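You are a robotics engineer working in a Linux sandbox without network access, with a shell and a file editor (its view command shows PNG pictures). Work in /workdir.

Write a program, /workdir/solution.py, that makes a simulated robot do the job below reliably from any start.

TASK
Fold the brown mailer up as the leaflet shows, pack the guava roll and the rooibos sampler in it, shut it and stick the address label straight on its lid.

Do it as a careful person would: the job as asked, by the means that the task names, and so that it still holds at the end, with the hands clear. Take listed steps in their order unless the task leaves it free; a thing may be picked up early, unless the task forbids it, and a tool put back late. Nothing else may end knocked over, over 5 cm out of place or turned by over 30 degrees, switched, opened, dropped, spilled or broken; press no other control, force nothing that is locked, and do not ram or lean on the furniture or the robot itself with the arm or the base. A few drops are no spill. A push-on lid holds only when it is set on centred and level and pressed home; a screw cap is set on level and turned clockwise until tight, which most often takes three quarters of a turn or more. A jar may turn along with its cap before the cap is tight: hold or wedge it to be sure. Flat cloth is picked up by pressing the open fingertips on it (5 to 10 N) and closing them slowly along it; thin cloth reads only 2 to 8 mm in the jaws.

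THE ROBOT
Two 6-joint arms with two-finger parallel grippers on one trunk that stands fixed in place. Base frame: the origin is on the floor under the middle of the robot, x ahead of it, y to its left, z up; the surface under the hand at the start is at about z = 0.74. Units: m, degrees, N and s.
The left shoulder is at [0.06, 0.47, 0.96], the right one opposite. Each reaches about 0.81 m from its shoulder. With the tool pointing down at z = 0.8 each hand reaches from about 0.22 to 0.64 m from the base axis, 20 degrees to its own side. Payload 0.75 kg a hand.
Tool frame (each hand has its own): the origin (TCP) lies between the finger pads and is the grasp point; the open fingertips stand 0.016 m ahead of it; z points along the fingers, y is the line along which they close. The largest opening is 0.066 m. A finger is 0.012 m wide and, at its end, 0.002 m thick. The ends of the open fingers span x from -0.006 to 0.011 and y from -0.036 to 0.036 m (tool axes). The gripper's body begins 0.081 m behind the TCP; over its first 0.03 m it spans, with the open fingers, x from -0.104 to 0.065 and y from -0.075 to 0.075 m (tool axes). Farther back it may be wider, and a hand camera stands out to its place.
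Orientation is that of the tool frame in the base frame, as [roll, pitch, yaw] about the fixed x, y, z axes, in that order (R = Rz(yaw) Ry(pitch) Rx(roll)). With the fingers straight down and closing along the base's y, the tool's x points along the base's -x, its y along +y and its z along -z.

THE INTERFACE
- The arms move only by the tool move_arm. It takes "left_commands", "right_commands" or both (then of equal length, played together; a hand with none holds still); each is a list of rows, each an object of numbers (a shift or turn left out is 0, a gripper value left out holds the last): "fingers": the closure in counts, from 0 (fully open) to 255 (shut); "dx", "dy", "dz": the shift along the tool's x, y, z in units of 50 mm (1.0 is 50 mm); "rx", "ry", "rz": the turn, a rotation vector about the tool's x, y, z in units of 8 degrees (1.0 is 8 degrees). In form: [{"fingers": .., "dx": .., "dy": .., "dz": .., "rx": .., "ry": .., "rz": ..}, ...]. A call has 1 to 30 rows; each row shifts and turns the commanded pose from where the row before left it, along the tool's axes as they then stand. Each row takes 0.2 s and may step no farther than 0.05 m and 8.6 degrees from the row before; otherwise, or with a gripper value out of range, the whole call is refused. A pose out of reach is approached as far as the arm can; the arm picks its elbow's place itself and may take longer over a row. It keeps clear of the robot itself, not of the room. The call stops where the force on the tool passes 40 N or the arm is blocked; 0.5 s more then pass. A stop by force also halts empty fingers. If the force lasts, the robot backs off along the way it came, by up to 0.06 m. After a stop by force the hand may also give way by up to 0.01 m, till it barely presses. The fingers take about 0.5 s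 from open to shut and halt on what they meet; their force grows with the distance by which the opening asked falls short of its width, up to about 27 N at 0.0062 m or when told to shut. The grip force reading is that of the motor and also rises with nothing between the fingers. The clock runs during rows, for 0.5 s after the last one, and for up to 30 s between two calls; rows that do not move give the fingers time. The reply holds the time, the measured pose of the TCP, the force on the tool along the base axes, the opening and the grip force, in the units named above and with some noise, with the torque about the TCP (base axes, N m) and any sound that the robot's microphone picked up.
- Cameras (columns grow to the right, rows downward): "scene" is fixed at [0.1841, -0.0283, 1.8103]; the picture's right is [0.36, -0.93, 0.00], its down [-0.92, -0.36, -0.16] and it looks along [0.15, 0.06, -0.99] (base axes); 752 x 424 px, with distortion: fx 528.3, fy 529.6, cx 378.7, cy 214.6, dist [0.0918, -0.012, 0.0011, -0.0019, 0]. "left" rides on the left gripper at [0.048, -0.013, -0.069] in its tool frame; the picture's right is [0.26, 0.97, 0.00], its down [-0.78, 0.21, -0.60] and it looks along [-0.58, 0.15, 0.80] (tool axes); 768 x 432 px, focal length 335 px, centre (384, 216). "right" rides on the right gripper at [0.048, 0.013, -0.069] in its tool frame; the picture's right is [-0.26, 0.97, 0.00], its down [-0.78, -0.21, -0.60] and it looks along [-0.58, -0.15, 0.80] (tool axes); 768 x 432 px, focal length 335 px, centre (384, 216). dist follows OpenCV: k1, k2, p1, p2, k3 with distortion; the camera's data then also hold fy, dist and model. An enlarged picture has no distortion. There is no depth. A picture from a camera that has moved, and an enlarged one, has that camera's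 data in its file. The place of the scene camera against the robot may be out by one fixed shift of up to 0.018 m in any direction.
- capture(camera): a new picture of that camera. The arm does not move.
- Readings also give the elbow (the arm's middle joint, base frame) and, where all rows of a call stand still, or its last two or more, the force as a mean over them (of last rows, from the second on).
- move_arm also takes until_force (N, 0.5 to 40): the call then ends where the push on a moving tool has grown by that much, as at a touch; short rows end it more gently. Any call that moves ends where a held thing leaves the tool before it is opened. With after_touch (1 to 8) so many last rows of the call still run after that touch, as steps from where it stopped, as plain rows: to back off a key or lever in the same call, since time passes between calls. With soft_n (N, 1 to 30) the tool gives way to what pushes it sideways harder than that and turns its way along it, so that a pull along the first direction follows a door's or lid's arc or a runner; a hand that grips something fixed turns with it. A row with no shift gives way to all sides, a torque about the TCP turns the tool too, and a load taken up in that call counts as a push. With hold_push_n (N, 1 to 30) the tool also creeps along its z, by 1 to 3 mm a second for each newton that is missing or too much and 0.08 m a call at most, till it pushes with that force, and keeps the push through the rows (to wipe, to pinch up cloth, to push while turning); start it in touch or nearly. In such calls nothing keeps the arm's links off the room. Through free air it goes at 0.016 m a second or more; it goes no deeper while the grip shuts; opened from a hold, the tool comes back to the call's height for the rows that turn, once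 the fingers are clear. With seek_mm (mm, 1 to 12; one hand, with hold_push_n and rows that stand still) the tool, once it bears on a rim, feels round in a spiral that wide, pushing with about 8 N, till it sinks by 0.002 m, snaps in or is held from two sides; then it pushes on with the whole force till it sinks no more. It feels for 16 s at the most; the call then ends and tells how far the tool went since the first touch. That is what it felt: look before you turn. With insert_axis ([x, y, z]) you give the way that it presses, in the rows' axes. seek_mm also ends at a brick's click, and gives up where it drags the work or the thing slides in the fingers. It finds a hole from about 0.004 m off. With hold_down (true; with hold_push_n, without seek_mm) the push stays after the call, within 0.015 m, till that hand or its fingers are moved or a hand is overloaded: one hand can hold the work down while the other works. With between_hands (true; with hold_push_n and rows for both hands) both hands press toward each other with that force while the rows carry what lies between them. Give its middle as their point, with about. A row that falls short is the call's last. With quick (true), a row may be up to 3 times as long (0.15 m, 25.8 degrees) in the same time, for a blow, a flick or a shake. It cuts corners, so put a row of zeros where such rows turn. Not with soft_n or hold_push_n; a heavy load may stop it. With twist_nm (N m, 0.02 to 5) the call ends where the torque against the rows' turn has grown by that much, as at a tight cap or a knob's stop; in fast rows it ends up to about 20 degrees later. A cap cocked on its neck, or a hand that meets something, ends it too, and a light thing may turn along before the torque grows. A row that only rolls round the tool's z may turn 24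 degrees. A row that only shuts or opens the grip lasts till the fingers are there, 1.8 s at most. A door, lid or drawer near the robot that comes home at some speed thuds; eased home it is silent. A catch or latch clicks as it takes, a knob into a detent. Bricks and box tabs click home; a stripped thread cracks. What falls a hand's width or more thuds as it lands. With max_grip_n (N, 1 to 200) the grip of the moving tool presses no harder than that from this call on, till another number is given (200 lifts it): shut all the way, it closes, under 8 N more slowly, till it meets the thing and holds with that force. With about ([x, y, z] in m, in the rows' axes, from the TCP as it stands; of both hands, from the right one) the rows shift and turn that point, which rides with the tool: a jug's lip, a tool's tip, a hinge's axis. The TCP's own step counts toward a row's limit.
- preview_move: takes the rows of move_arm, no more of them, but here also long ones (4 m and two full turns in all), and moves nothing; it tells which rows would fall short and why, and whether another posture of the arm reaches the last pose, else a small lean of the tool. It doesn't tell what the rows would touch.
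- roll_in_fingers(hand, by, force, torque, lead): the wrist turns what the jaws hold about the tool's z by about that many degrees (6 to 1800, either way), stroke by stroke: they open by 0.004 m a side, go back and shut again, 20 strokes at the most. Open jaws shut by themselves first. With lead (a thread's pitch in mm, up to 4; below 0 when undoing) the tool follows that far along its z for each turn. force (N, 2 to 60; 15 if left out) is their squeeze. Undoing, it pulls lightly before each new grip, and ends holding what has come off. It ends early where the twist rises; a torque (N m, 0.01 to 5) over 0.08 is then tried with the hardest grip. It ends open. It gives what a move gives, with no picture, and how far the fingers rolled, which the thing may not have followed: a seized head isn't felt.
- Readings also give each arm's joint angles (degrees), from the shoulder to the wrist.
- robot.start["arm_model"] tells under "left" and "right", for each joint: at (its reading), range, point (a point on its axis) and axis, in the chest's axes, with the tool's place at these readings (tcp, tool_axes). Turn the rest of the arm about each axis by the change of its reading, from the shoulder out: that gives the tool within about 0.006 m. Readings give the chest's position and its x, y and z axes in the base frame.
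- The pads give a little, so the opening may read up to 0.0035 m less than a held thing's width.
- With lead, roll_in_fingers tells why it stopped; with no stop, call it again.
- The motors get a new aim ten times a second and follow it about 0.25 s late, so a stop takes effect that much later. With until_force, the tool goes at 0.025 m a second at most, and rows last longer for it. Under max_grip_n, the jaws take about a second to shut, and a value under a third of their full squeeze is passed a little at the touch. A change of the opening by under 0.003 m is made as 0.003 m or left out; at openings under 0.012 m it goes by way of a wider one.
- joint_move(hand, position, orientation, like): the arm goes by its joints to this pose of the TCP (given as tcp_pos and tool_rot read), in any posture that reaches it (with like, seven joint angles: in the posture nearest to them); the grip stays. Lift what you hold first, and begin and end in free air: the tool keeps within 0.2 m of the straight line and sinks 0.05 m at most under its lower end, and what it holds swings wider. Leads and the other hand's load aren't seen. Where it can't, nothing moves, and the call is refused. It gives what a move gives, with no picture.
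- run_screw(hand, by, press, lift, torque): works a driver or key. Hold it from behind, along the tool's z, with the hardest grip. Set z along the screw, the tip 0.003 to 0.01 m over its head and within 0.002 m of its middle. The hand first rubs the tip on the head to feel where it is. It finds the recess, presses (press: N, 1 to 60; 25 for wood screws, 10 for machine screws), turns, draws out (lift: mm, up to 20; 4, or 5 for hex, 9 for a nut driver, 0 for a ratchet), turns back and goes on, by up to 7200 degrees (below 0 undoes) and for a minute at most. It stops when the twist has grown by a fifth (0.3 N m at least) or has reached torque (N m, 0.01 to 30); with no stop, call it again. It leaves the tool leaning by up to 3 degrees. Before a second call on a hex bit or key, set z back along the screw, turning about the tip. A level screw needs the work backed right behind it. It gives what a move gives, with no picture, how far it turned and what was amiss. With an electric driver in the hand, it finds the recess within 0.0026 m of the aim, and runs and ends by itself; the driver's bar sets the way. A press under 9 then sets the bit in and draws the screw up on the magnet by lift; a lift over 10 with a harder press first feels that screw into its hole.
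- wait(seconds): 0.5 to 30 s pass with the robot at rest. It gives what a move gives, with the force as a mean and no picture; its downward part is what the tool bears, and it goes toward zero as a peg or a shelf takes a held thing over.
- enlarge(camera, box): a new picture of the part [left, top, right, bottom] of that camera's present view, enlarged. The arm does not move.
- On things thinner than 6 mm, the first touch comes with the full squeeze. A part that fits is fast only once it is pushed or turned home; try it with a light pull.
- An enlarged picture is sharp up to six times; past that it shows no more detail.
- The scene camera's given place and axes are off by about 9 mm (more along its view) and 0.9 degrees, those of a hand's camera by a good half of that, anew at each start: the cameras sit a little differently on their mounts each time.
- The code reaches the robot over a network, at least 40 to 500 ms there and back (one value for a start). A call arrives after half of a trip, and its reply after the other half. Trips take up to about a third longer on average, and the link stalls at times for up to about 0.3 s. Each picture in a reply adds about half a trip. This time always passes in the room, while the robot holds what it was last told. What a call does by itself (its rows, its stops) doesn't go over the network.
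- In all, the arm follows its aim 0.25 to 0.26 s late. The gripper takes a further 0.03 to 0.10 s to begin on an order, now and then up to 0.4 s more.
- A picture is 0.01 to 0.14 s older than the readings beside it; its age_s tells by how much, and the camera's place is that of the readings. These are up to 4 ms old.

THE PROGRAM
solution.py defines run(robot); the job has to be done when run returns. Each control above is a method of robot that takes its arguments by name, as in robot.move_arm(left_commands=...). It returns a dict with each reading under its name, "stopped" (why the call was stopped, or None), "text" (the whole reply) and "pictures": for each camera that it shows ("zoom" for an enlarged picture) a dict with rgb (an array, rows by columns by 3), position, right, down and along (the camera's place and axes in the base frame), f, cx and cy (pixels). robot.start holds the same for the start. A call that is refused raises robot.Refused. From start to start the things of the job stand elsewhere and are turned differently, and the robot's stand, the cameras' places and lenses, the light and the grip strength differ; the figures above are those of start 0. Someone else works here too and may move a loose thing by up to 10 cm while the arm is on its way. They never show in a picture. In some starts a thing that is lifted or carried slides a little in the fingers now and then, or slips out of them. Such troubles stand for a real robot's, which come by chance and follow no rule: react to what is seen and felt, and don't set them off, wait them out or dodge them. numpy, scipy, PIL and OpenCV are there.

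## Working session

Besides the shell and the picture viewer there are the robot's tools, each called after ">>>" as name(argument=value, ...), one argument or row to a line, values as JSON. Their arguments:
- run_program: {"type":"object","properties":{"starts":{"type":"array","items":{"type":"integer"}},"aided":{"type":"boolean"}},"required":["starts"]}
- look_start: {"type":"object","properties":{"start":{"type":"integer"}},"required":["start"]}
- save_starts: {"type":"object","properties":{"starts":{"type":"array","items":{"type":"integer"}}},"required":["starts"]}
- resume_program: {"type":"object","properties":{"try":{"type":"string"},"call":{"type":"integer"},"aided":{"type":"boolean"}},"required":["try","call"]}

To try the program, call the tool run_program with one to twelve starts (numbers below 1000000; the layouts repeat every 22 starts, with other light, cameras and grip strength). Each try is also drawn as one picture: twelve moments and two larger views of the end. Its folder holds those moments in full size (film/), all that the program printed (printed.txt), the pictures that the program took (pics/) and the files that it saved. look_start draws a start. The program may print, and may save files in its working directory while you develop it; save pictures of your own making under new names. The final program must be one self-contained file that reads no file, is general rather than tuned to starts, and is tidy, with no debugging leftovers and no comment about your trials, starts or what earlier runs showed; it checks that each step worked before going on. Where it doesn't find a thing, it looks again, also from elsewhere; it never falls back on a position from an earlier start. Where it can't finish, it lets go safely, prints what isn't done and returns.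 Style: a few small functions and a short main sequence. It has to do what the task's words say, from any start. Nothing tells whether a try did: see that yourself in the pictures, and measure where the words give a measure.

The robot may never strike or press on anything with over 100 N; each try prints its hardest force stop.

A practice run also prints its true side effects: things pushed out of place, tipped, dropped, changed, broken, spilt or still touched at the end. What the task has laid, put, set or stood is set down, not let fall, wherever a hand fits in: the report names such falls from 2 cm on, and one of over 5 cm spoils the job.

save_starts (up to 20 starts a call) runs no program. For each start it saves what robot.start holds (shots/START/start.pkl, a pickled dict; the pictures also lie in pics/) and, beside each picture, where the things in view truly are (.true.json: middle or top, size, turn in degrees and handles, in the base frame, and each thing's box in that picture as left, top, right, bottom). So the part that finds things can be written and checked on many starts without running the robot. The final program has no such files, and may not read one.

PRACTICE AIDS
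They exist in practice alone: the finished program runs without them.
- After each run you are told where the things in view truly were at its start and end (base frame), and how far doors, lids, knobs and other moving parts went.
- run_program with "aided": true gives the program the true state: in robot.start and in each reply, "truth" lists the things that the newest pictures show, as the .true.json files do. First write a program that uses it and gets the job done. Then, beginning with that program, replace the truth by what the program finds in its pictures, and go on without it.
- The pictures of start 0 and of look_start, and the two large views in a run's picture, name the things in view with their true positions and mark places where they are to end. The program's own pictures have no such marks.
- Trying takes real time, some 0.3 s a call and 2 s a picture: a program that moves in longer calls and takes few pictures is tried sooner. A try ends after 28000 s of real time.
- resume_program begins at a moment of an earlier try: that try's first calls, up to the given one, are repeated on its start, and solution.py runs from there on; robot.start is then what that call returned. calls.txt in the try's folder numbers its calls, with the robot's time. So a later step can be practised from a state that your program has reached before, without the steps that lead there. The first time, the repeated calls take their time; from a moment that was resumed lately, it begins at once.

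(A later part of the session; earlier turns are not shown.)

```bash
cd /workdir && ls && wc -l src/*.py
```

```text
__pycache__
an1.py
an2.py
build.py
cal21.pkl
calib1.py
calib2.py
calib3.py
check.py
ck
d.sh
dev.py
dev2.py
devh.py
dry.py
dry2.py
ed.py
lab.py
model.py
mont.py
old
ops.py
opt.py
pics
plot.py
runs
shots
sol.py
solution.py
src
start0
stub.py
summ.py
tr.sh
v
  144 src/a_geometry.py
  207 src/b_arms.py
   59 src/c_mailer.py
  202 src/d_seeing.py
   57 src/e_calibration.py
  223 src/f_bench.py
  322 src/g_folding.py
  139 src/h_packing.py
   52 src/i_label.py
   54 src/z_main.py
 1459 total
```

```bash
cd /workdir && cat src/a_geometry.py src/b_arms.py src/c_mailer.py
```

```text
"""Fold the mailer, pack it, shut it and label it.

Lengths are millimetres, angles degrees, poses 4x4 matrices. The world frame is the robot's
base frame raised to the table top. The mailer's frame has its origin under the middle of its
floor, with u to its right, v toward its lid and w up.
"""
from contextlib import suppress
from copy import copy
from itertools import product

import cv2
import numpy as np
from scipy.ndimage import map_coordinates
from scipy.optimize import least_squares
from scipy.spatial.transform import Rotation

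TABLE = np.array([0.0, 0.0, 740.0])
X, Y, Z = np.eye(3)
LEFT, RIGHT = -1, 1
FRONT, BACK = -1, 1
SIDES = LEFT, RIGHT
TIP = np.array([4.2, 0.0, 15.5])  # the end of the shut fingers, in the tool's frame


class Trouble(Exception):
    """A step did not go as planned."""


class Slip(Trouble):
    """Something has left the fingers."""


# ---------------------------------------------------------------- geometry

def vec(*parts):
    return np.array(parts, float)


def unit(v):
    return np.asarray(v, float) / np.linalg.norm(v)


def sin(degrees):
    return np.sin(np.radians(degrees))


def cos(degrees):
    return np.cos(np.radians(degrees))


def wrap(degrees, period=360):
    return (degrees + period / 2) % period - period / 2


def spin(rotation_vector):
    return cv2.Rodrigues(np.radians(np.asarray(rotation_vector, float)))[0]


def spin_of(R):
    return Rotation.from_matrix(R).as_rotvec(degrees=True)


def pose(p=(0, 0, 0), R=np.eye(3)):
    T = np.eye(4)
    T[:3, :3], T[:3, 3] = R, p
    return T


def flat_pose(x, y, yaw):
    return pose((x, y, 0), spin(Z * yaw))


def nudge(x):
    """The pose given by a shift and a rotation vector."""
    return pose(x[:3], spin(x[3:6]))


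def nudge_of(T):
    return np.r_[T[:3, 3], spin_of(T[:3, :3])]


def yaw_of(T):
    return np.degrees(np.arctan2(T[1, 0], T[0, 0]))


def inverse(T):
    return pose(-T[:3, :3].T @ T[:3, 3], T[:3, :3].T)


def carry(T, points):
    return np.asarray(points, float) @ T[:3, :3].T + T[:3, 3]


def turned_about(pivot, rotation_vector):
    return pose(pivot, spin(rotation_vector)) @ pose(-pivot)


def moved(T, waypoint):
    """A waypoint is a pose of the TCP, or such a pose and the gap between the fingers."""
    return (T @ waypoint[0], waypoint[1]) if isinstance(waypoint, tuple) else T @ waypoint


def apart(A, B):
    """How far two poses differ, a degree counting as two millimetres."""
    return np.linalg.norm(nudge_of(inverse(A) @ B) * np.repeat([1, 2], 3))


def between(A, B, share):
    turn = spin_of(A[:3, :3].T @ B[:3, :3])
    return pose(A[:3, 3] + share * (B[:3, 3] - A[:3, 3]), A[:3, :3] @ spin(share * turn))


def steps_between(A, B, stride, swing):
    far = np.linalg.norm(B[:3, 3] - A[:3, 3]) / stride
    round_ = np.linalg.norm(spin_of(A[:3, :3].T @ B[:3, :3])) / swing
    return int(max(1, np.ceil(far), np.ceil(round_)))


def tool_axes(pointing, camera_side):
    z = unit(pointing)
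    y = unit(np.cross(z, camera_side))
    return np.stack([np.cross(y, z), y, z], 1)


def heading(azimuth):
    return vec(cos(azimuth), sin(azimuth), 0)


def level_jaws(azimuth, tilt):
    """Fingers leaning from straight down toward the azimuth, side by side, camera below."""
    return tool_axes(heading(azimuth) * sin(tilt) - Z * cos(tilt), -heading(azimuth) * cos(tilt) - Z * sin(tilt))


def stacked_jaws(azimuth, tilt, camera_side):
    """Fingers leaning toward the azimuth, one ahead of the other."""
    pointing = heading(azimuth) * sin(tilt) - Z * cos(tilt)
    across = heading(azimuth + 90)
    return tool_axes(pointing, across * np.sign(across @ camera_side))


def tip_at(point, R, gap=0, finger=Z):
    """TCP pose with a fingertip at the point: of jaws open by gap, the one on the side `finger`."""
    tip = TIP + Y * gap / 2 * np.sign(R[:, 1] @ finger)
    return pose(np.asarray(point, float) - R @ tip, R)
# ---------------------------------------------------------------- arms

OPEN = 66.0
BODY_FRONT = 190  # x of the edge of the plate that the arms stand on
JOINT_RANGE = np.array([[-173, -102, 20, -173, -103, -173], [173, 68, 176, 173, 124, 173]])
STIFFNESS = vec(160, 250, 350, 68, 50, 10) * 1000 * np.pi / 180  # N mm a degree


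class Arm:
    """Kinematics of one arm, and how its true pose differs from its readings."""

    def __init__(self, side):
        self.side = side
        self.name = "left" if side == LEFT else "right"
        self.shoulder = vec(60, -470 * side, 220)
        self.joint_errors = np.zeros((3, 6))
        self.base = np.eye(4)
        self.mount = self.told_mount = self.tip_rays = None
        self.command = self.goal = None
        self.sense = np.zeros(6)
        self.gap = OPEN

    def chain(self, q):
        """A point on each joint, the joints' axes, and the TCP's pose."""
        R = spin(Z * self.side * q[0])
        axes = [Z * self.side, R[:, 1], R[:, 1]]
        R = R @ spin(Y * q[1])
        elbow = self.shoulder + R @ vec(59.55, 0, 300)
        R = R @ spin(Y * (q[2] - 90)) @ spin(X * self.side * q[3])
        wrist = elbow + R[:, 0] * 300
        axes += [R[:, 0] * self.side, R[:, 1]]
        R = R @ spin(Y * q[4]) @ spin(X * self.side * q[5])
        axes.append(R[:, 0] * self.side)
        tcp = pose(wrist + R[:, 0] * 199.7, R @ spin(Y * 90))
        return np.array([self.shoulder] * 2 + [elbow] * 2 + [wrist] * 2), np.array(axes), tcp

    def solve(self, T):
        """Joint angles, elbow up, for a pose of the TCP."""
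        upper, crank = np.hypot(300, 59.55), np.arctan2(59.55, 300)
        w = T[:3, 3] - T[:3, 2] * 199.7 - self.shoulder
        span = min(np.linalg.norm(w), upper + 299.9)
        azimuth, rise = np.arctan2(w[1], w[0]), np.arcsin(w[2] / span)
        first = rise + np.arccos((upper ** 2 + span ** 2 - 300 ** 2) / (2 * upper * span))
        second = rise - np.arccos((300 ** 2 + span ** 2 - upper ** 2) / (600 * span))
        out = heading(np.degrees(azimuth))
        forearm, across = out * np.cos(second) + Z * np.sin(second), np.cross(Z, out)
        z, y = T[:3, 2], T[:3, 1]
        bend_axis = unit(np.cross(forearm, z))
        q = np.degrees([azimuth, np.pi / 2 - first - crank, first - second + crank,
                        np.arctan2(z @ across, -z @ np.cross(forearm, across)), np.arccos(z @ forearm),
                        np.arctan2(np.cross(bend_axis, y) @ z, bend_axis @ y)])
        return q * [self.side, 1, 1, self.side, 1, self.side]

    def reading_errors(self, q):
        return np.sum(self.joint_errors * [np.ones(6), sin(2 * q), cos(2 * q)], 0)

    def readings_at(self, T):
        q = self.solve(inverse(self.base) @ T)
        return q - self.reading_errors(q - self.joint_errors[0])

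    def joints_for(self, T):
        """The readings at which the TCP truly has this pose; at arm's length the hand leans back to get there."""
        tip = carry(T, TIP)
        axis = unit(np.cross(self.shoulder + 200 * Z - tip, T[:3, 2]))
        for lean in np.arange(0, 25, 0.2):
            q = self.readings_at(turned_about(tip, axis * lean) @ T)
            if q[1] < 65 and q[2] > 37:
                break
        if np.any(q < JOINT_RANGE[0]) or np.any(q > JOINT_RANGE[1]):
            raise Trouble(f"a pose is out of the {self.name} arm's reach")
        return q

    def true_pose(self, q):
        return self.base @ self.chain(q + self.reading_errors(q))[2]

    def weight_torques(self, q):
        points, axes, tcp = self.chain(q)
        shoulder, elbow, wrist = points[::2]
        masses = [(0.79, (shoulder + elbow) / 2), (0.32, elbow + 0.35 * (wrist - elbow)),
                  (0.41, elbow + 0.83 * (wrist - elbow)), (0.115, wrist + 47 * tcp[:3, 2]),
                  (0.6, wrist + 110 * tcp[:3, 2] - 25 * tcp[:3, 0])]
        return [sum(np.cross(c - points[j], -Z * 0.00981 * m) @ axes[j] for m, c in masses[j - 1:]) for j in (1, 3)]

    def command_for(self, q, before, push):
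        """The pose to command so that, despite friction and sag, the joints get to q and exert the push."""
        self.sense = np.clip(self.sense + (q - before) / 0.15, -1, 1)
        lead = np.zeros(6)
        if push is not None:
            points, axes, tcp = self.chain(q)
            lead = np.cross(axes, tcp[:3, 3] + 15 * tcp[:3, 2] - points) @ push / STIFFNESS
            if push[2]:
                self.sense = vec(0, np.sign(lead[1]), 0, 0, 0, 0)
        shoulder, roll = self.weight_torques(q)
        lead += vec(0, 0.72 - 0.18 * shoulder, -0.23 * (self.side == RIGHT), 1.5 * roll, 0, 0)
        lead += vec(0.18, 0.47 + 0.095 * shoulder, 0.47, 0.2, 0.28, 0.2) * self.sense
        return self.chain(q + lead)[2]


def row_between(A, B):
    step = inverse(A) @ B
    values = np.r_[step[:3, 3] / 50, spin_of(step[:3, :3]) / 8]
    return dict(zip(("dx", "dy", "dz", "rx", "ry", "rz"), map(float, values)))


def counts(gap):
    return int(round(np.clip(255 * (1 - gap / OPEN), 0, 255)))


class Rig:
    """Both arms, moved along true poses of their TCPs."""

    def __init__(self, robot):
        self.robot = robot
        self.reply = robot.start
        self.clicks = 0
        self.arms = {side: Arm(side) for side in (LEFT, RIGHT)}
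        for side in self.arms:
            self.rebase(side)

    def read(self, side, what):
        return np.array(self.reply[f"{self.arms[side].name}_{what}"])

    def read_pose(self, side):
        R = Rotation.from_euler("xyz", self.read(side, "tool_rot"), degrees=True).as_matrix()
        return pose(self.read(side, "tcp_pos") * 1000 - TABLE, R)

    def joints(self, side):
        return self.read(side, "joint angles")[[0, 1, 3, 4, 5, 6]]

    def where(self, side):
        arm, q = self.arms[side], self.joints(side)
        return pose(self.read_pose(side)[:3, 3] - arm.chain(q)[2][:3, 3]) @ arm.true_pose(q)

    def opening(self, side):
        return 1000 * float(self.read(side, "opening"))

    def rebase(self, side):
        self.arms[side].command, self.arms[side].goal = self.read_pose(side), self.where(side)

    def track(self, ways, stride, swing):
        """Cuts each hand's waypoints (pose, or pose and gap) into equally many short steps."""
        tracks = {side: [(self.arms[side].goal, self.arms[side].gap)] for side in ways}
        for i in range(max(map(len, ways.values()))):
            legs = {}
            for side, way in ways.items():
                end = way[min(i, len(way) - 1)]
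                legs[side] = tracks[side][-1] + (end if isinstance(end, tuple) else (end, tracks[side][-1][1]))
            n = max(steps_between(A, B, stride, swing) for A, _, B, _ in legs.values())
            for side, (A, a, B, b) in legs.items():
                tracks[side] += [(between(A, B, k / n), a + (b - a) * k / n) for k in range(1, n + 1)]
        return tracks

    def move(self, ways, stride=30, swing=7, push=None, rest=0, **options):
        """Moves the hands named in ways through their waypoints; push is a force to exert, or one for each hand."""
        tracks = self.track(ways, stride, swing)
        pushes = push if isinstance(push, dict) else dict.fromkeys(ways, push)
        joints = {side: [self.arms[side].joints_for(T) for T, _ in tracks[side]] for side in ways}
        if any(np.abs(np.diff(q, axis=0)).max() > 60 for q in joints.values()):
            raise Trouble("a wrist would have to swing round on the way")
        rows = {side: [] for side in ways}
        for i in range(1, len(next(iter(tracks.values())))):
            aims = {side: self.arms[side].command_for(joints[side][i], joints[side][i - 1], pushes[side]) for side in ways}
            n = max(steps_between(self.arms[side].command, aims[side], 49, 8.5) for side in ways)
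            for side in ways:
                arm = self.arms[side]
                poses = [between(arm.command, aims[side], k / n) for k in range(n + 1)]
                rows[side] += [row_between(A, B) for A, B in zip(poses, poses[1:])]
                rows[side][-n]["fingers"] = counts(tracks[side][i][1])
                arm.command, (arm.goal, arm.gap) = aims[side], tracks[side][i]
        self.play({side: rows[side] + [{}] * rest for side in ways}, **options)

    def swing(self, ends):
        """Takes hands to these poses through free air, with each joint turning evenly."""
        ways = {}
        for side, end in ends.items():
            arm = self.arms[side]
            T, gap = end if isinstance(end, tuple) else (end, arm.gap)
            ways[side] = arm.joints_for(arm.goal), arm.joints_for(T), gap
        n = int(max(np.max(np.abs(b - a) / [4, 4, 4, 6, 6, 7]) for a, b, _ in ways.values())) + 1
        self.move({side: [(self.arms[side].true_pose(q), gap) for q in np.linspace(a, b, n + 1)[1:]]
                   for side, (a, b, gap) in ways.items()}, stride=60, swing=12)
        for side in ends:
            self.settle(side, 4.5)

    def settle(self, side, tolerance=0):
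        """Notes, in free air, how far the hand has come to rest off its goal, so that later moves make up for it."""
        arm = self.arms[side]
        aim = arm.true_pose(arm.joints_for(arm.goal))
        if apart(aim, self.where(side)) > tolerance:
            arm.command = between(aim, self.where(side), 0.7) @ inverse(aim) @ arm.command

    def play(self, rows, **options):
        for k in range(0, len(next(iter(rows.values()))), 30):
            batch = {self.arms[side].name + "_commands": rows[side][k:k + 30] for side in rows}
            self.reply = self.robot.move_arm(**batch, **options)
            self.clicks += "click" in self.reply["text"]
            if self.reply["stopped"]:
                for side in rows:
                    self.rebase(side)
                raise (Slip if "left the tool" in self.reply["stopped"] else Trouble)(self.reply["stopped"])

    def jaws(self, side, gap, **options):
        self.arms[side].gap = gap
        self.play({side: [{"fingers": counts(gap)}]}, **options)

    def wait(self, seconds):
        self.reply = self.robot.wait(seconds=seconds)
# ---------------------------------------------------------------- the mailer

def mirrored(half):
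    return half + [(-u, v) for u, v in half[::-1]]


def mailer_panels():
    """name: (parent, a point on its crease, the way it points when flat, outline when flat)."""
    panels = {
        "floor": (None, (0, 0), (1, 0), mirrored([(93.3, -56.6), (93.3, 56.6)])),
        ("wall", FRONT): ("floor", (0, -56.6), (0, -1),
                          mirrored([(3, -105.9), (8, -108.6), (11, -115.9), (90, -115.9), (90, -56.6)])),
        ("wall", BACK): ("floor", (0, 56.6), (0, 1), mirrored([(90, 56.6), (90, 115.6)])),
        "lid": (("wall", BACK), (0, 115.6), (0, 1), mirrored([(82.3, 115.6), (82.3, 225.1)])),
        "flap": ("lid", (0, 225.1), (0, 1),
                 mirrored([(77.5, 225.1), (77.5, 256.5), (75.8, 264.8), (71.1, 271.9), (64, 276.6), (55.5, 278.3)])),
    }
    ear = [(90, 60.3), (139, 60.3), (143, 64), (143, 98), (118.5, 112), (90, 113.5)]
    wing = [(82.3, 116.8), (94, 120), (103, 126), (113, 135.5), (122.5, 148.5), (132.3, 165), (132.3, 201.5),
            (82.3, 219)]
    inner = [(159.2, -54), (216.8, -51.3), (216.8, -40), (219.6, -38.5), (219.6, -21), (216.8, -19.5)]
    for s in (LEFT, RIGHT):
        def add(name, parent, outline, end=1):
            points = [(s * u, end * v) for u, v in outline][::s * end]
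            panels[name] = (parent, (s * outline[0][0], 0), (s, 0), points)
        for end in (FRONT, BACK):
            add(("ear", s, end), ("wall", end), ear, end)
        add(("wing", s), "lid", wing)
        add(("outer", s), "floor", [(93.3, -58.2), (152.4, -58.2), (152.4, 58.2), (93.3, 58.2)])
        add(("top", s), ("outer", s), [(152.4, -54.2), (159.2, -54.2), (159.2, 54.2), (152.4, 54.2)])
        add(("inner", s), ("top", s), inner + [(u, -v) for u, v in inner[::-1]])
    return panels


PANELS = mailer_panels()
CARD = 2.2


def panel_poses(angles):
    """For each panel, the pose that takes it from the flat blank to where these crease angles put it."""
    poses = {None: np.eye(4)}
    for name, (parent, crease, way, _) in PANELS.items():
        poses[name] = poses[parent] @ turned_about(vec(*crease, CARD / 2), vec(way[1], -way[0], 0) * angles.get(name, 0))
    return poses


def mailer_solids(angles):
    poses = panel_poses(angles)
    return [(poses[name], np.array(outline), CARD) for name, (_, _, _, outline) in PANELS.items()]


def block(length, width, foot, top):
    outline = vec(length, width) / 2 * [(1, -1), (1, 1), (-1, 1), (-1, -1)]
    return [(pose(Z * foot), outline, top - foot)]


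def placed(T, solids):
    """A solid is a prism: its pose, its anticlockwise outline and its thickness."""
    return [(T @ S, outline, thickness) for S, outline, thickness in solids]
```

```bash
cd /workdir && cat src/d_seeing.py src/e_calibration.py
```

```text
# ---------------------------------------------------------------- seeing
# A "looks" function scores colours: about 1 on the thing, -1 on what lies round it, 0 on what may hide it.

def ramp(value, low, high):
    return np.clip((value - low) / (high - low), 0, 1)


def card_looks(r, g, b):
    brown = ((r - b) / (r + g + b + 30) - 0.06) / 0.09
    pack = np.maximum(ramp(r - g - 1.8 * (g - b), 5, 20), ramp(g - r, -4, 4))
    return np.minimum(brown, 1.5) * np.where(brown > 0, ramp(r, 35, 55) * (1 - pack), ramp(g, 70, 100))


def green_looks(r, g, b):
    green = np.clip(((g - np.maximum(r, b)) / (g + 20) - 0.1) / 0.1, -1, 1.5)
    return green * np.where(green > 0, ramp(g, 20, 40), ramp(g, 70, 100))


def red_looks(r, g, b):
    red = np.clip(((r - g - np.abs(g - b)) / (r + 20) - 0.15) / 0.2, -1, 1.5)
    return red * np.where(red > 0, ramp(r, 30, 50), ramp(g, 70, 100))


def white_looks(r, g, b):
    return (np.minimum(r, b) - 115) / 70


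def dark_looks(r, g, b):
    return (95 - (r + g) / 2) / 55


def balance(views):
    """Sets the colour gain of the camera that took these views, by the grey table and the brown card in them."""
    pixels = np.vstack([view.rgb[::6, ::6].reshape(-1, 3) for view in views]) + 1
    pixels = pixels[pixels[:, 1] > 0.4 * np.percentile(pixels[:, 1], 90)]
    tints = np.log(pixels[:, ::2] / pixels[:, 1:2])

    def like(tint):
        return np.abs(tints - tint).max(1) < 0.035

    table = max(tints[::len(tints) // 150 + 1], key=lambda tint: like(tint).sum() * like(tint + (0.27, -0.3)).sum())
    views[0].gain[:] = vec(158, 168, 163) / np.median(pixels[like(table)], 0)


class View:
    """A picture without distortion, its camera's colour gain, and where that camera stood."""

    def __init__(self, picture, gain):
        self.gain = gain
        self.rgb = cv2.GaussianBlur(np.asarray(picture["rgb"], np.float32), (0, 0), 0.7)
        axes = np.stack([picture[name] for name in ("right", "down", "along")], 1)
        self.pose = pose(np.array(picture["position"]) * 1000 - TABLE, Rotation.from_matrix(axes).as_matrix())
        self.focal, self.centre = picture["f"], vec(picture["cx"], picture["cy"]) - 0.5
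        self.scored = {}

    def project(self, points):
        q = carry(inverse(self.pose), points)
        return self.centre + self.focal * q[..., :2] / np.maximum(q[..., 2:], 1)

    def scale(self, points):
        """Pixels to the millimetre at these points."""
        return self.focal / np.maximum(carry(inverse(self.pose), points)[..., 2], 30)

    def scores(self, looks):
        if looks not in self.scored:
            self.scored[looks] = looks(*cv2.split(self.rgb * self.gain))
        return self.scored[looks]

    def sample(self, looks, pixels, order=1):
        return map_coordinates(self.scores(looks), [pixels[..., 1], pixels[..., 0]], order=order)

    def faces(self, solids):
        return [self.project(carry(T, np.c_[outline, np.full(len(outline), w)]))
                for T, outline, thickness in solids for w in (0, thickness)]

    def cover(self, solids, looks):
        """The area that these solids cover and that looks like them, less that which does not, in mm2."""
        mask = np.zeros(self.rgb.shape[:2], np.uint8)
        for face in self.faces(solids):
            cv2.fillPoly(mask, [np.round(face).astype(np.int32)], 1)
        return np.sum(np.clip(self.scores(looks), -1, 1) * mask) / self.scale(solids[0][0][:3, 3]) ** 2


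def inside(points, polygon):
    a, b = polygon, np.roll(polygon, -1, 0)
    x, y = points[:, :1], points[:, 1:]
    crossing = a[:, 0] + (b[:, 0] - a[:, 0]) * (y - a[:, 1]) / (b[:, 1] - a[:, 1] + 1e-9)
    return np.sum(((a[:, 1] > y) != (b[:, 1] > y)) & (x < crossing), 1) % 2 == 1


class Contour:
    """Points along the silhouette of some solids in a view, with their outward normals in the picture."""

    def __init__(self, view, solids, spacing):
        rows = []
        for index, (T, outline, thickness) in enumerate(solids):
            eye = carry(inverse(T), view.pose[:3, 3])
            for a, b in zip(outline, np.roll(outline, -1, 0)):
                count, along = int(np.linalg.norm(b - a) / spacing + 0.3), unit(b - a)
                out = vec(along[1], -along[0])
                w = thickness * ((eye[2] > 0) != ((eye[:2] - a) @ out > 0))
                rows += [(index, *(a + (b - a) * (k + 0.5) / count), w, *along, 0, *out, 0) for k in range(count)]
        rows = np.array(rows)
        self.index, self.local = rows[:, 0].astype(int), rows[:, 1:4]
        pixels = view.project(self.points(solids))
        along, out = (view.project(self.points(solids, rows[:, k:k + 3])) - pixels for k in (4, 7))
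        normals = along[:, ::-1] * [1, -1] / (np.linalg.norm(along, axis=1, keepdims=True) + 1e-9)
        normals *= np.sign(np.sum(normals * out, 1, keepdims=True))
        margin = normals * np.maximum(2, view.scale(self.points(solids)))[:, None]
        faces = view.faces(solids)
        within, near, beyond = (np.any([inside(pixels + k * margin, f) for f in faces], 0) for k in (-1.5, 1, 3))
        keep = within & ~near & ~beyond
        self.index, self.local, self.normals = self.index[keep], self.local[keep], normals[keep]
        self.view, self.targets, self.found = view, None, None

    def points(self, solids, offset=0):
        poses = np.array([T for T, _, _ in solids])[self.index]
        return np.einsum("nij,nj->ni", poses[:, :3, :3], self.local + offset) + poses[:, :3, 3]

    def snap(self, solids, looks, reach):
        """Finds the picture's edge within reach of each point."""
        points = self.points(solids)
        pixels, reach = self.view.project(points), np.clip(reach * self.view.scale(points), 2.5, 45)[:, None]
        steps = np.arange(-48, 48.1, 0.5)
        profile = self.view.sample(looks, pixels[:, None] + steps[:, None] * self.normals[:, None])
        steps, fall = steps[6:-6], profile[:, 4:-8] - profile[:, 8:-4]
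        fitting = (profile[:, :-12] > 0.25) & (profile[:, 12:] < -0.25) & (np.abs(steps) <= reach)
        merit = fall * fitting * (1 - 0.4 * np.abs(steps) / reach)
        peak = np.maximum(fall, 1e-3) ** 2 * (np.abs(steps - steps[merit.argmax(1), None]) <= 2)
        self.targets = pixels + self.normals * (peak @ steps / peak.sum(1) + 0.4)[:, None]
        self.found = merit.max(1, initial=0) > 0.3
        self.slack = reach[:, 0] / 4

    def misses(self, solids):
        return np.sum((self.view.project(self.points(solids)) - self.targets) * self.normals, 1)


def fit(views, looks, model, doubt, spacing=5, reaches=(14, 10, 6, 4, 2.5, 2)):
    """Fits model(x), some solids, to their silhouettes; doubt tells how far each x may lie from zero.

    Returns x, its covariance and the largest share of a silhouette that was seen where the model puts it.
    """
    x, probes = np.zeros(len(doubt)), 0.01 * np.eye(len(doubt))
    prior = np.diag(1 / np.square(vec(*doubt)))
    for reach in reaches:
        contours = [Contour(view, model(x), spacing) for view in views]
        for contour in contours:
            contour.snap(model(x), looks, reach)
        for _ in range(3):
            solids, nudged = model(x), [model(x + probe) for probe in probes]
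            knowledge, pull, seen = prior.copy(), prior @ x, 0
            for contour in contours:
                misses = contour.misses(solids)
                slopes = np.array([contour.misses(other) - misses for other in nudged]) / 0.01
                weights = contour.found / (1 + (misses / contour.slack) ** 2) / contour.slack ** 2 / 4
                knowledge += (slopes * weights) @ slopes.T
                pull += slopes @ (weights * misses)
                seen = max(seen, np.sum(contour.found & (np.abs(misses) < 3 * contour.slack)) / max(len(misses), 1))
            x -= np.linalg.solve(knowledge, pull)
    return x, np.linalg.inv(knowledge), seen


def refine(views, looks, solids, at):
    """The exact pose of solids that stand about at `at`, and the share of their silhouette that is seen there."""
    x, _, seen = fit(views, looks, lambda x: placed(at @ flat_pose(*x), solids), (20, 20, 8))
    return at @ flat_pose(*x), seen


def search(views, parts, around, span, turns, step):
    """The pose on the table, within span of `around` and turned by one of turns, that suits the views best.

    Each part of the thing is given as its looks and its solids.
    """
    shifts = np.stack(np.meshgrid(*(np.arange(-s, s + 1, step) for s in span), 0), -1).reshape(-1, 1, 3)
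    best = -np.inf, around
    for turn in turns:
        turned = around @ flat_pose(0, 0, turn)
        merit = np.zeros(len(shifts))
        for view, (looks, solids) in product(views, parts):
            contour = Contour(view, placed(turned, solids), 2 * step)
            points = contour.points(placed(turned, solids))
            pixels, out = view.project(points + shifts), contour.normals * step * view.scale(points)[:, None]
            within, beyond = (np.clip(view.sample(looks, pixels + k * out, 0), -0.6, 0.6) for k in (-1, 1))
            merit += np.sum(within - beyond + 2 * np.maximum(np.minimum(within, -beyond), 0), 1)
        if merit.max() > best[0]:
            best = merit.max(), pose(shifts[merit.argmax(), 0]) @ turned
    return best[1]


def fit_mailer(views, near, angles, states):
    """The mailer's pose, its creases' angles and the share of it that is seen, if it is about in one of the states."""
    def cover(state):
        solids = placed(near, mailer_solids({**angles, **state}))
        return sum(view.cover(solids, card_looks) for view in views)

    def model(x):
        return near @ flat_pose(*x[:3]), {name: angle + change for (name, angle), change in zip(angles.items(), x[3:])}

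    angles = {**angles, **max(states, key=cover, default={})}
    x, _, seen = fit(views, card_looks, lambda x: placed(model(x)[0], mailer_solids(model(x)[1])),
                     [10, 10, 4] + [8] * len(angles))
    return *model(x), seen
# ---------------------------------------------------------------- calibration

BLANK = mailer_solids({})
FINGERS = [(pose((0, s * 32.5, 15.4), spin(X * (90 + s * lean))), vec((-5.6, -25), (14.7, -25), (9.5, 0), (-1, 0)), 0)
           for s in (-1, 1) for lean in (0, 20)]
ARM_DOUBT = np.r_[1, 0.8, 0.8, 3, 1.2, 2.2, [0.3] * 12, 3, 3, 2.5, 0.35, 0.35, 0.1, 4, 4, 5, 0.45, 0.45, 0.45]


def sight_camera(views, looks, solids, at, doubt, **options):
    """The pose of the camera of these views against solids seen near `at`, its covariance and the share seen."""
    camera = views[0].pose
    x, covariance, seen = fit(views, looks, lambda x: placed(camera @ inverse(camera @ nudge(x)) @ at, solids),
                              np.repeat(doubt, 3), **options)
    return inverse(at) @ camera @ nudge(x), covariance, seen


def fingertip_rays(mount):
    tips = carry(inverse(mount), [TIP - Y * OPEN / 2, TIP + Y * OPEN / 2])
    return np.ravel(tips[:, :2] / tips[:, 2:])


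def sight_fingers(views, mount):
    """The directions in which a hand's camera sees its own open fingertips."""
    view = copy(views[0])
    view.rgb, view.pose, view.scored = np.percentile([v.rgb for v in views], 65, axis=0), mount, {}
    at = search([view], [(dark_looks, FINGERS)], np.eye(4), (16, 16), [0], 1.5)
    return fingertip_rays(sight_camera([view], dark_looks, FINGERS, at, (15, 3), spacing=1, reaches=(4, 3, 2, 1, 0.5))[0])


def sight_blank(view, near, **options):
    """A camera's pose against the flat blank, and the matrix that whitens that pose's error."""
    camera, covariance, _ = sight_camera([view], card_looks, BLANK, near, (12, 4), **options)
    return camera, np.linalg.inv(np.linalg.cholesky(covariance + np.diag(np.repeat([0.25, 0.06], 3) ** 2)))


def adjust(arms, sightings, blanks):
    """Sets the arms' errors so as to explain all sightings; returns the blank's poses and each sighting's misfit.

    A sighting is an arm's side, its joint readings, which of the blank's poses it saw, and what sight_blank gave.
    """
    doubt = np.r_[ARM_DOUBT, ARM_DOUBT, [30, 30, 3] * len(blanks)]

    def explain(x):
        for arm, own in zip(arms.values(), x[:60].reshape(2, 5, 6)):
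            arm.joint_errors, arm.base, arm.mount = own[:3], nudge(own[3]), arm.told_mount @ nudge(own[4])
            arm.base = pose(arm.shoulder) @ arm.base @ pose(-arm.shoulder)
        places = [T @ flat_pose(*step) for T, step in zip(blanks, x[60:].reshape(-1, 3))]
        return places, [weight @ nudge_of(inverse(places[k] @ camera) @ arms[s].true_pose(q) @ arms[s].mount)
                        for s, q, k, camera, weight in sightings]

    def residuals(x):
        views = [r / (1 + r @ r / 20) ** 0.25 for r in explain(x)[1]]
        tips = [(fingertip_rays(arm.mount) - arm.tip_rays) / 0.002 for arm in arms.values() if arm.tip_rays is not None]
        return np.hstack(views + tips + [x / doubt])

    places, misfits = explain(least_squares(residuals, 0 * doubt, x_scale=doubt, ftol=1e-4, method="lm").x)
    return places, np.linalg.norm(misfits, axis=1)
```

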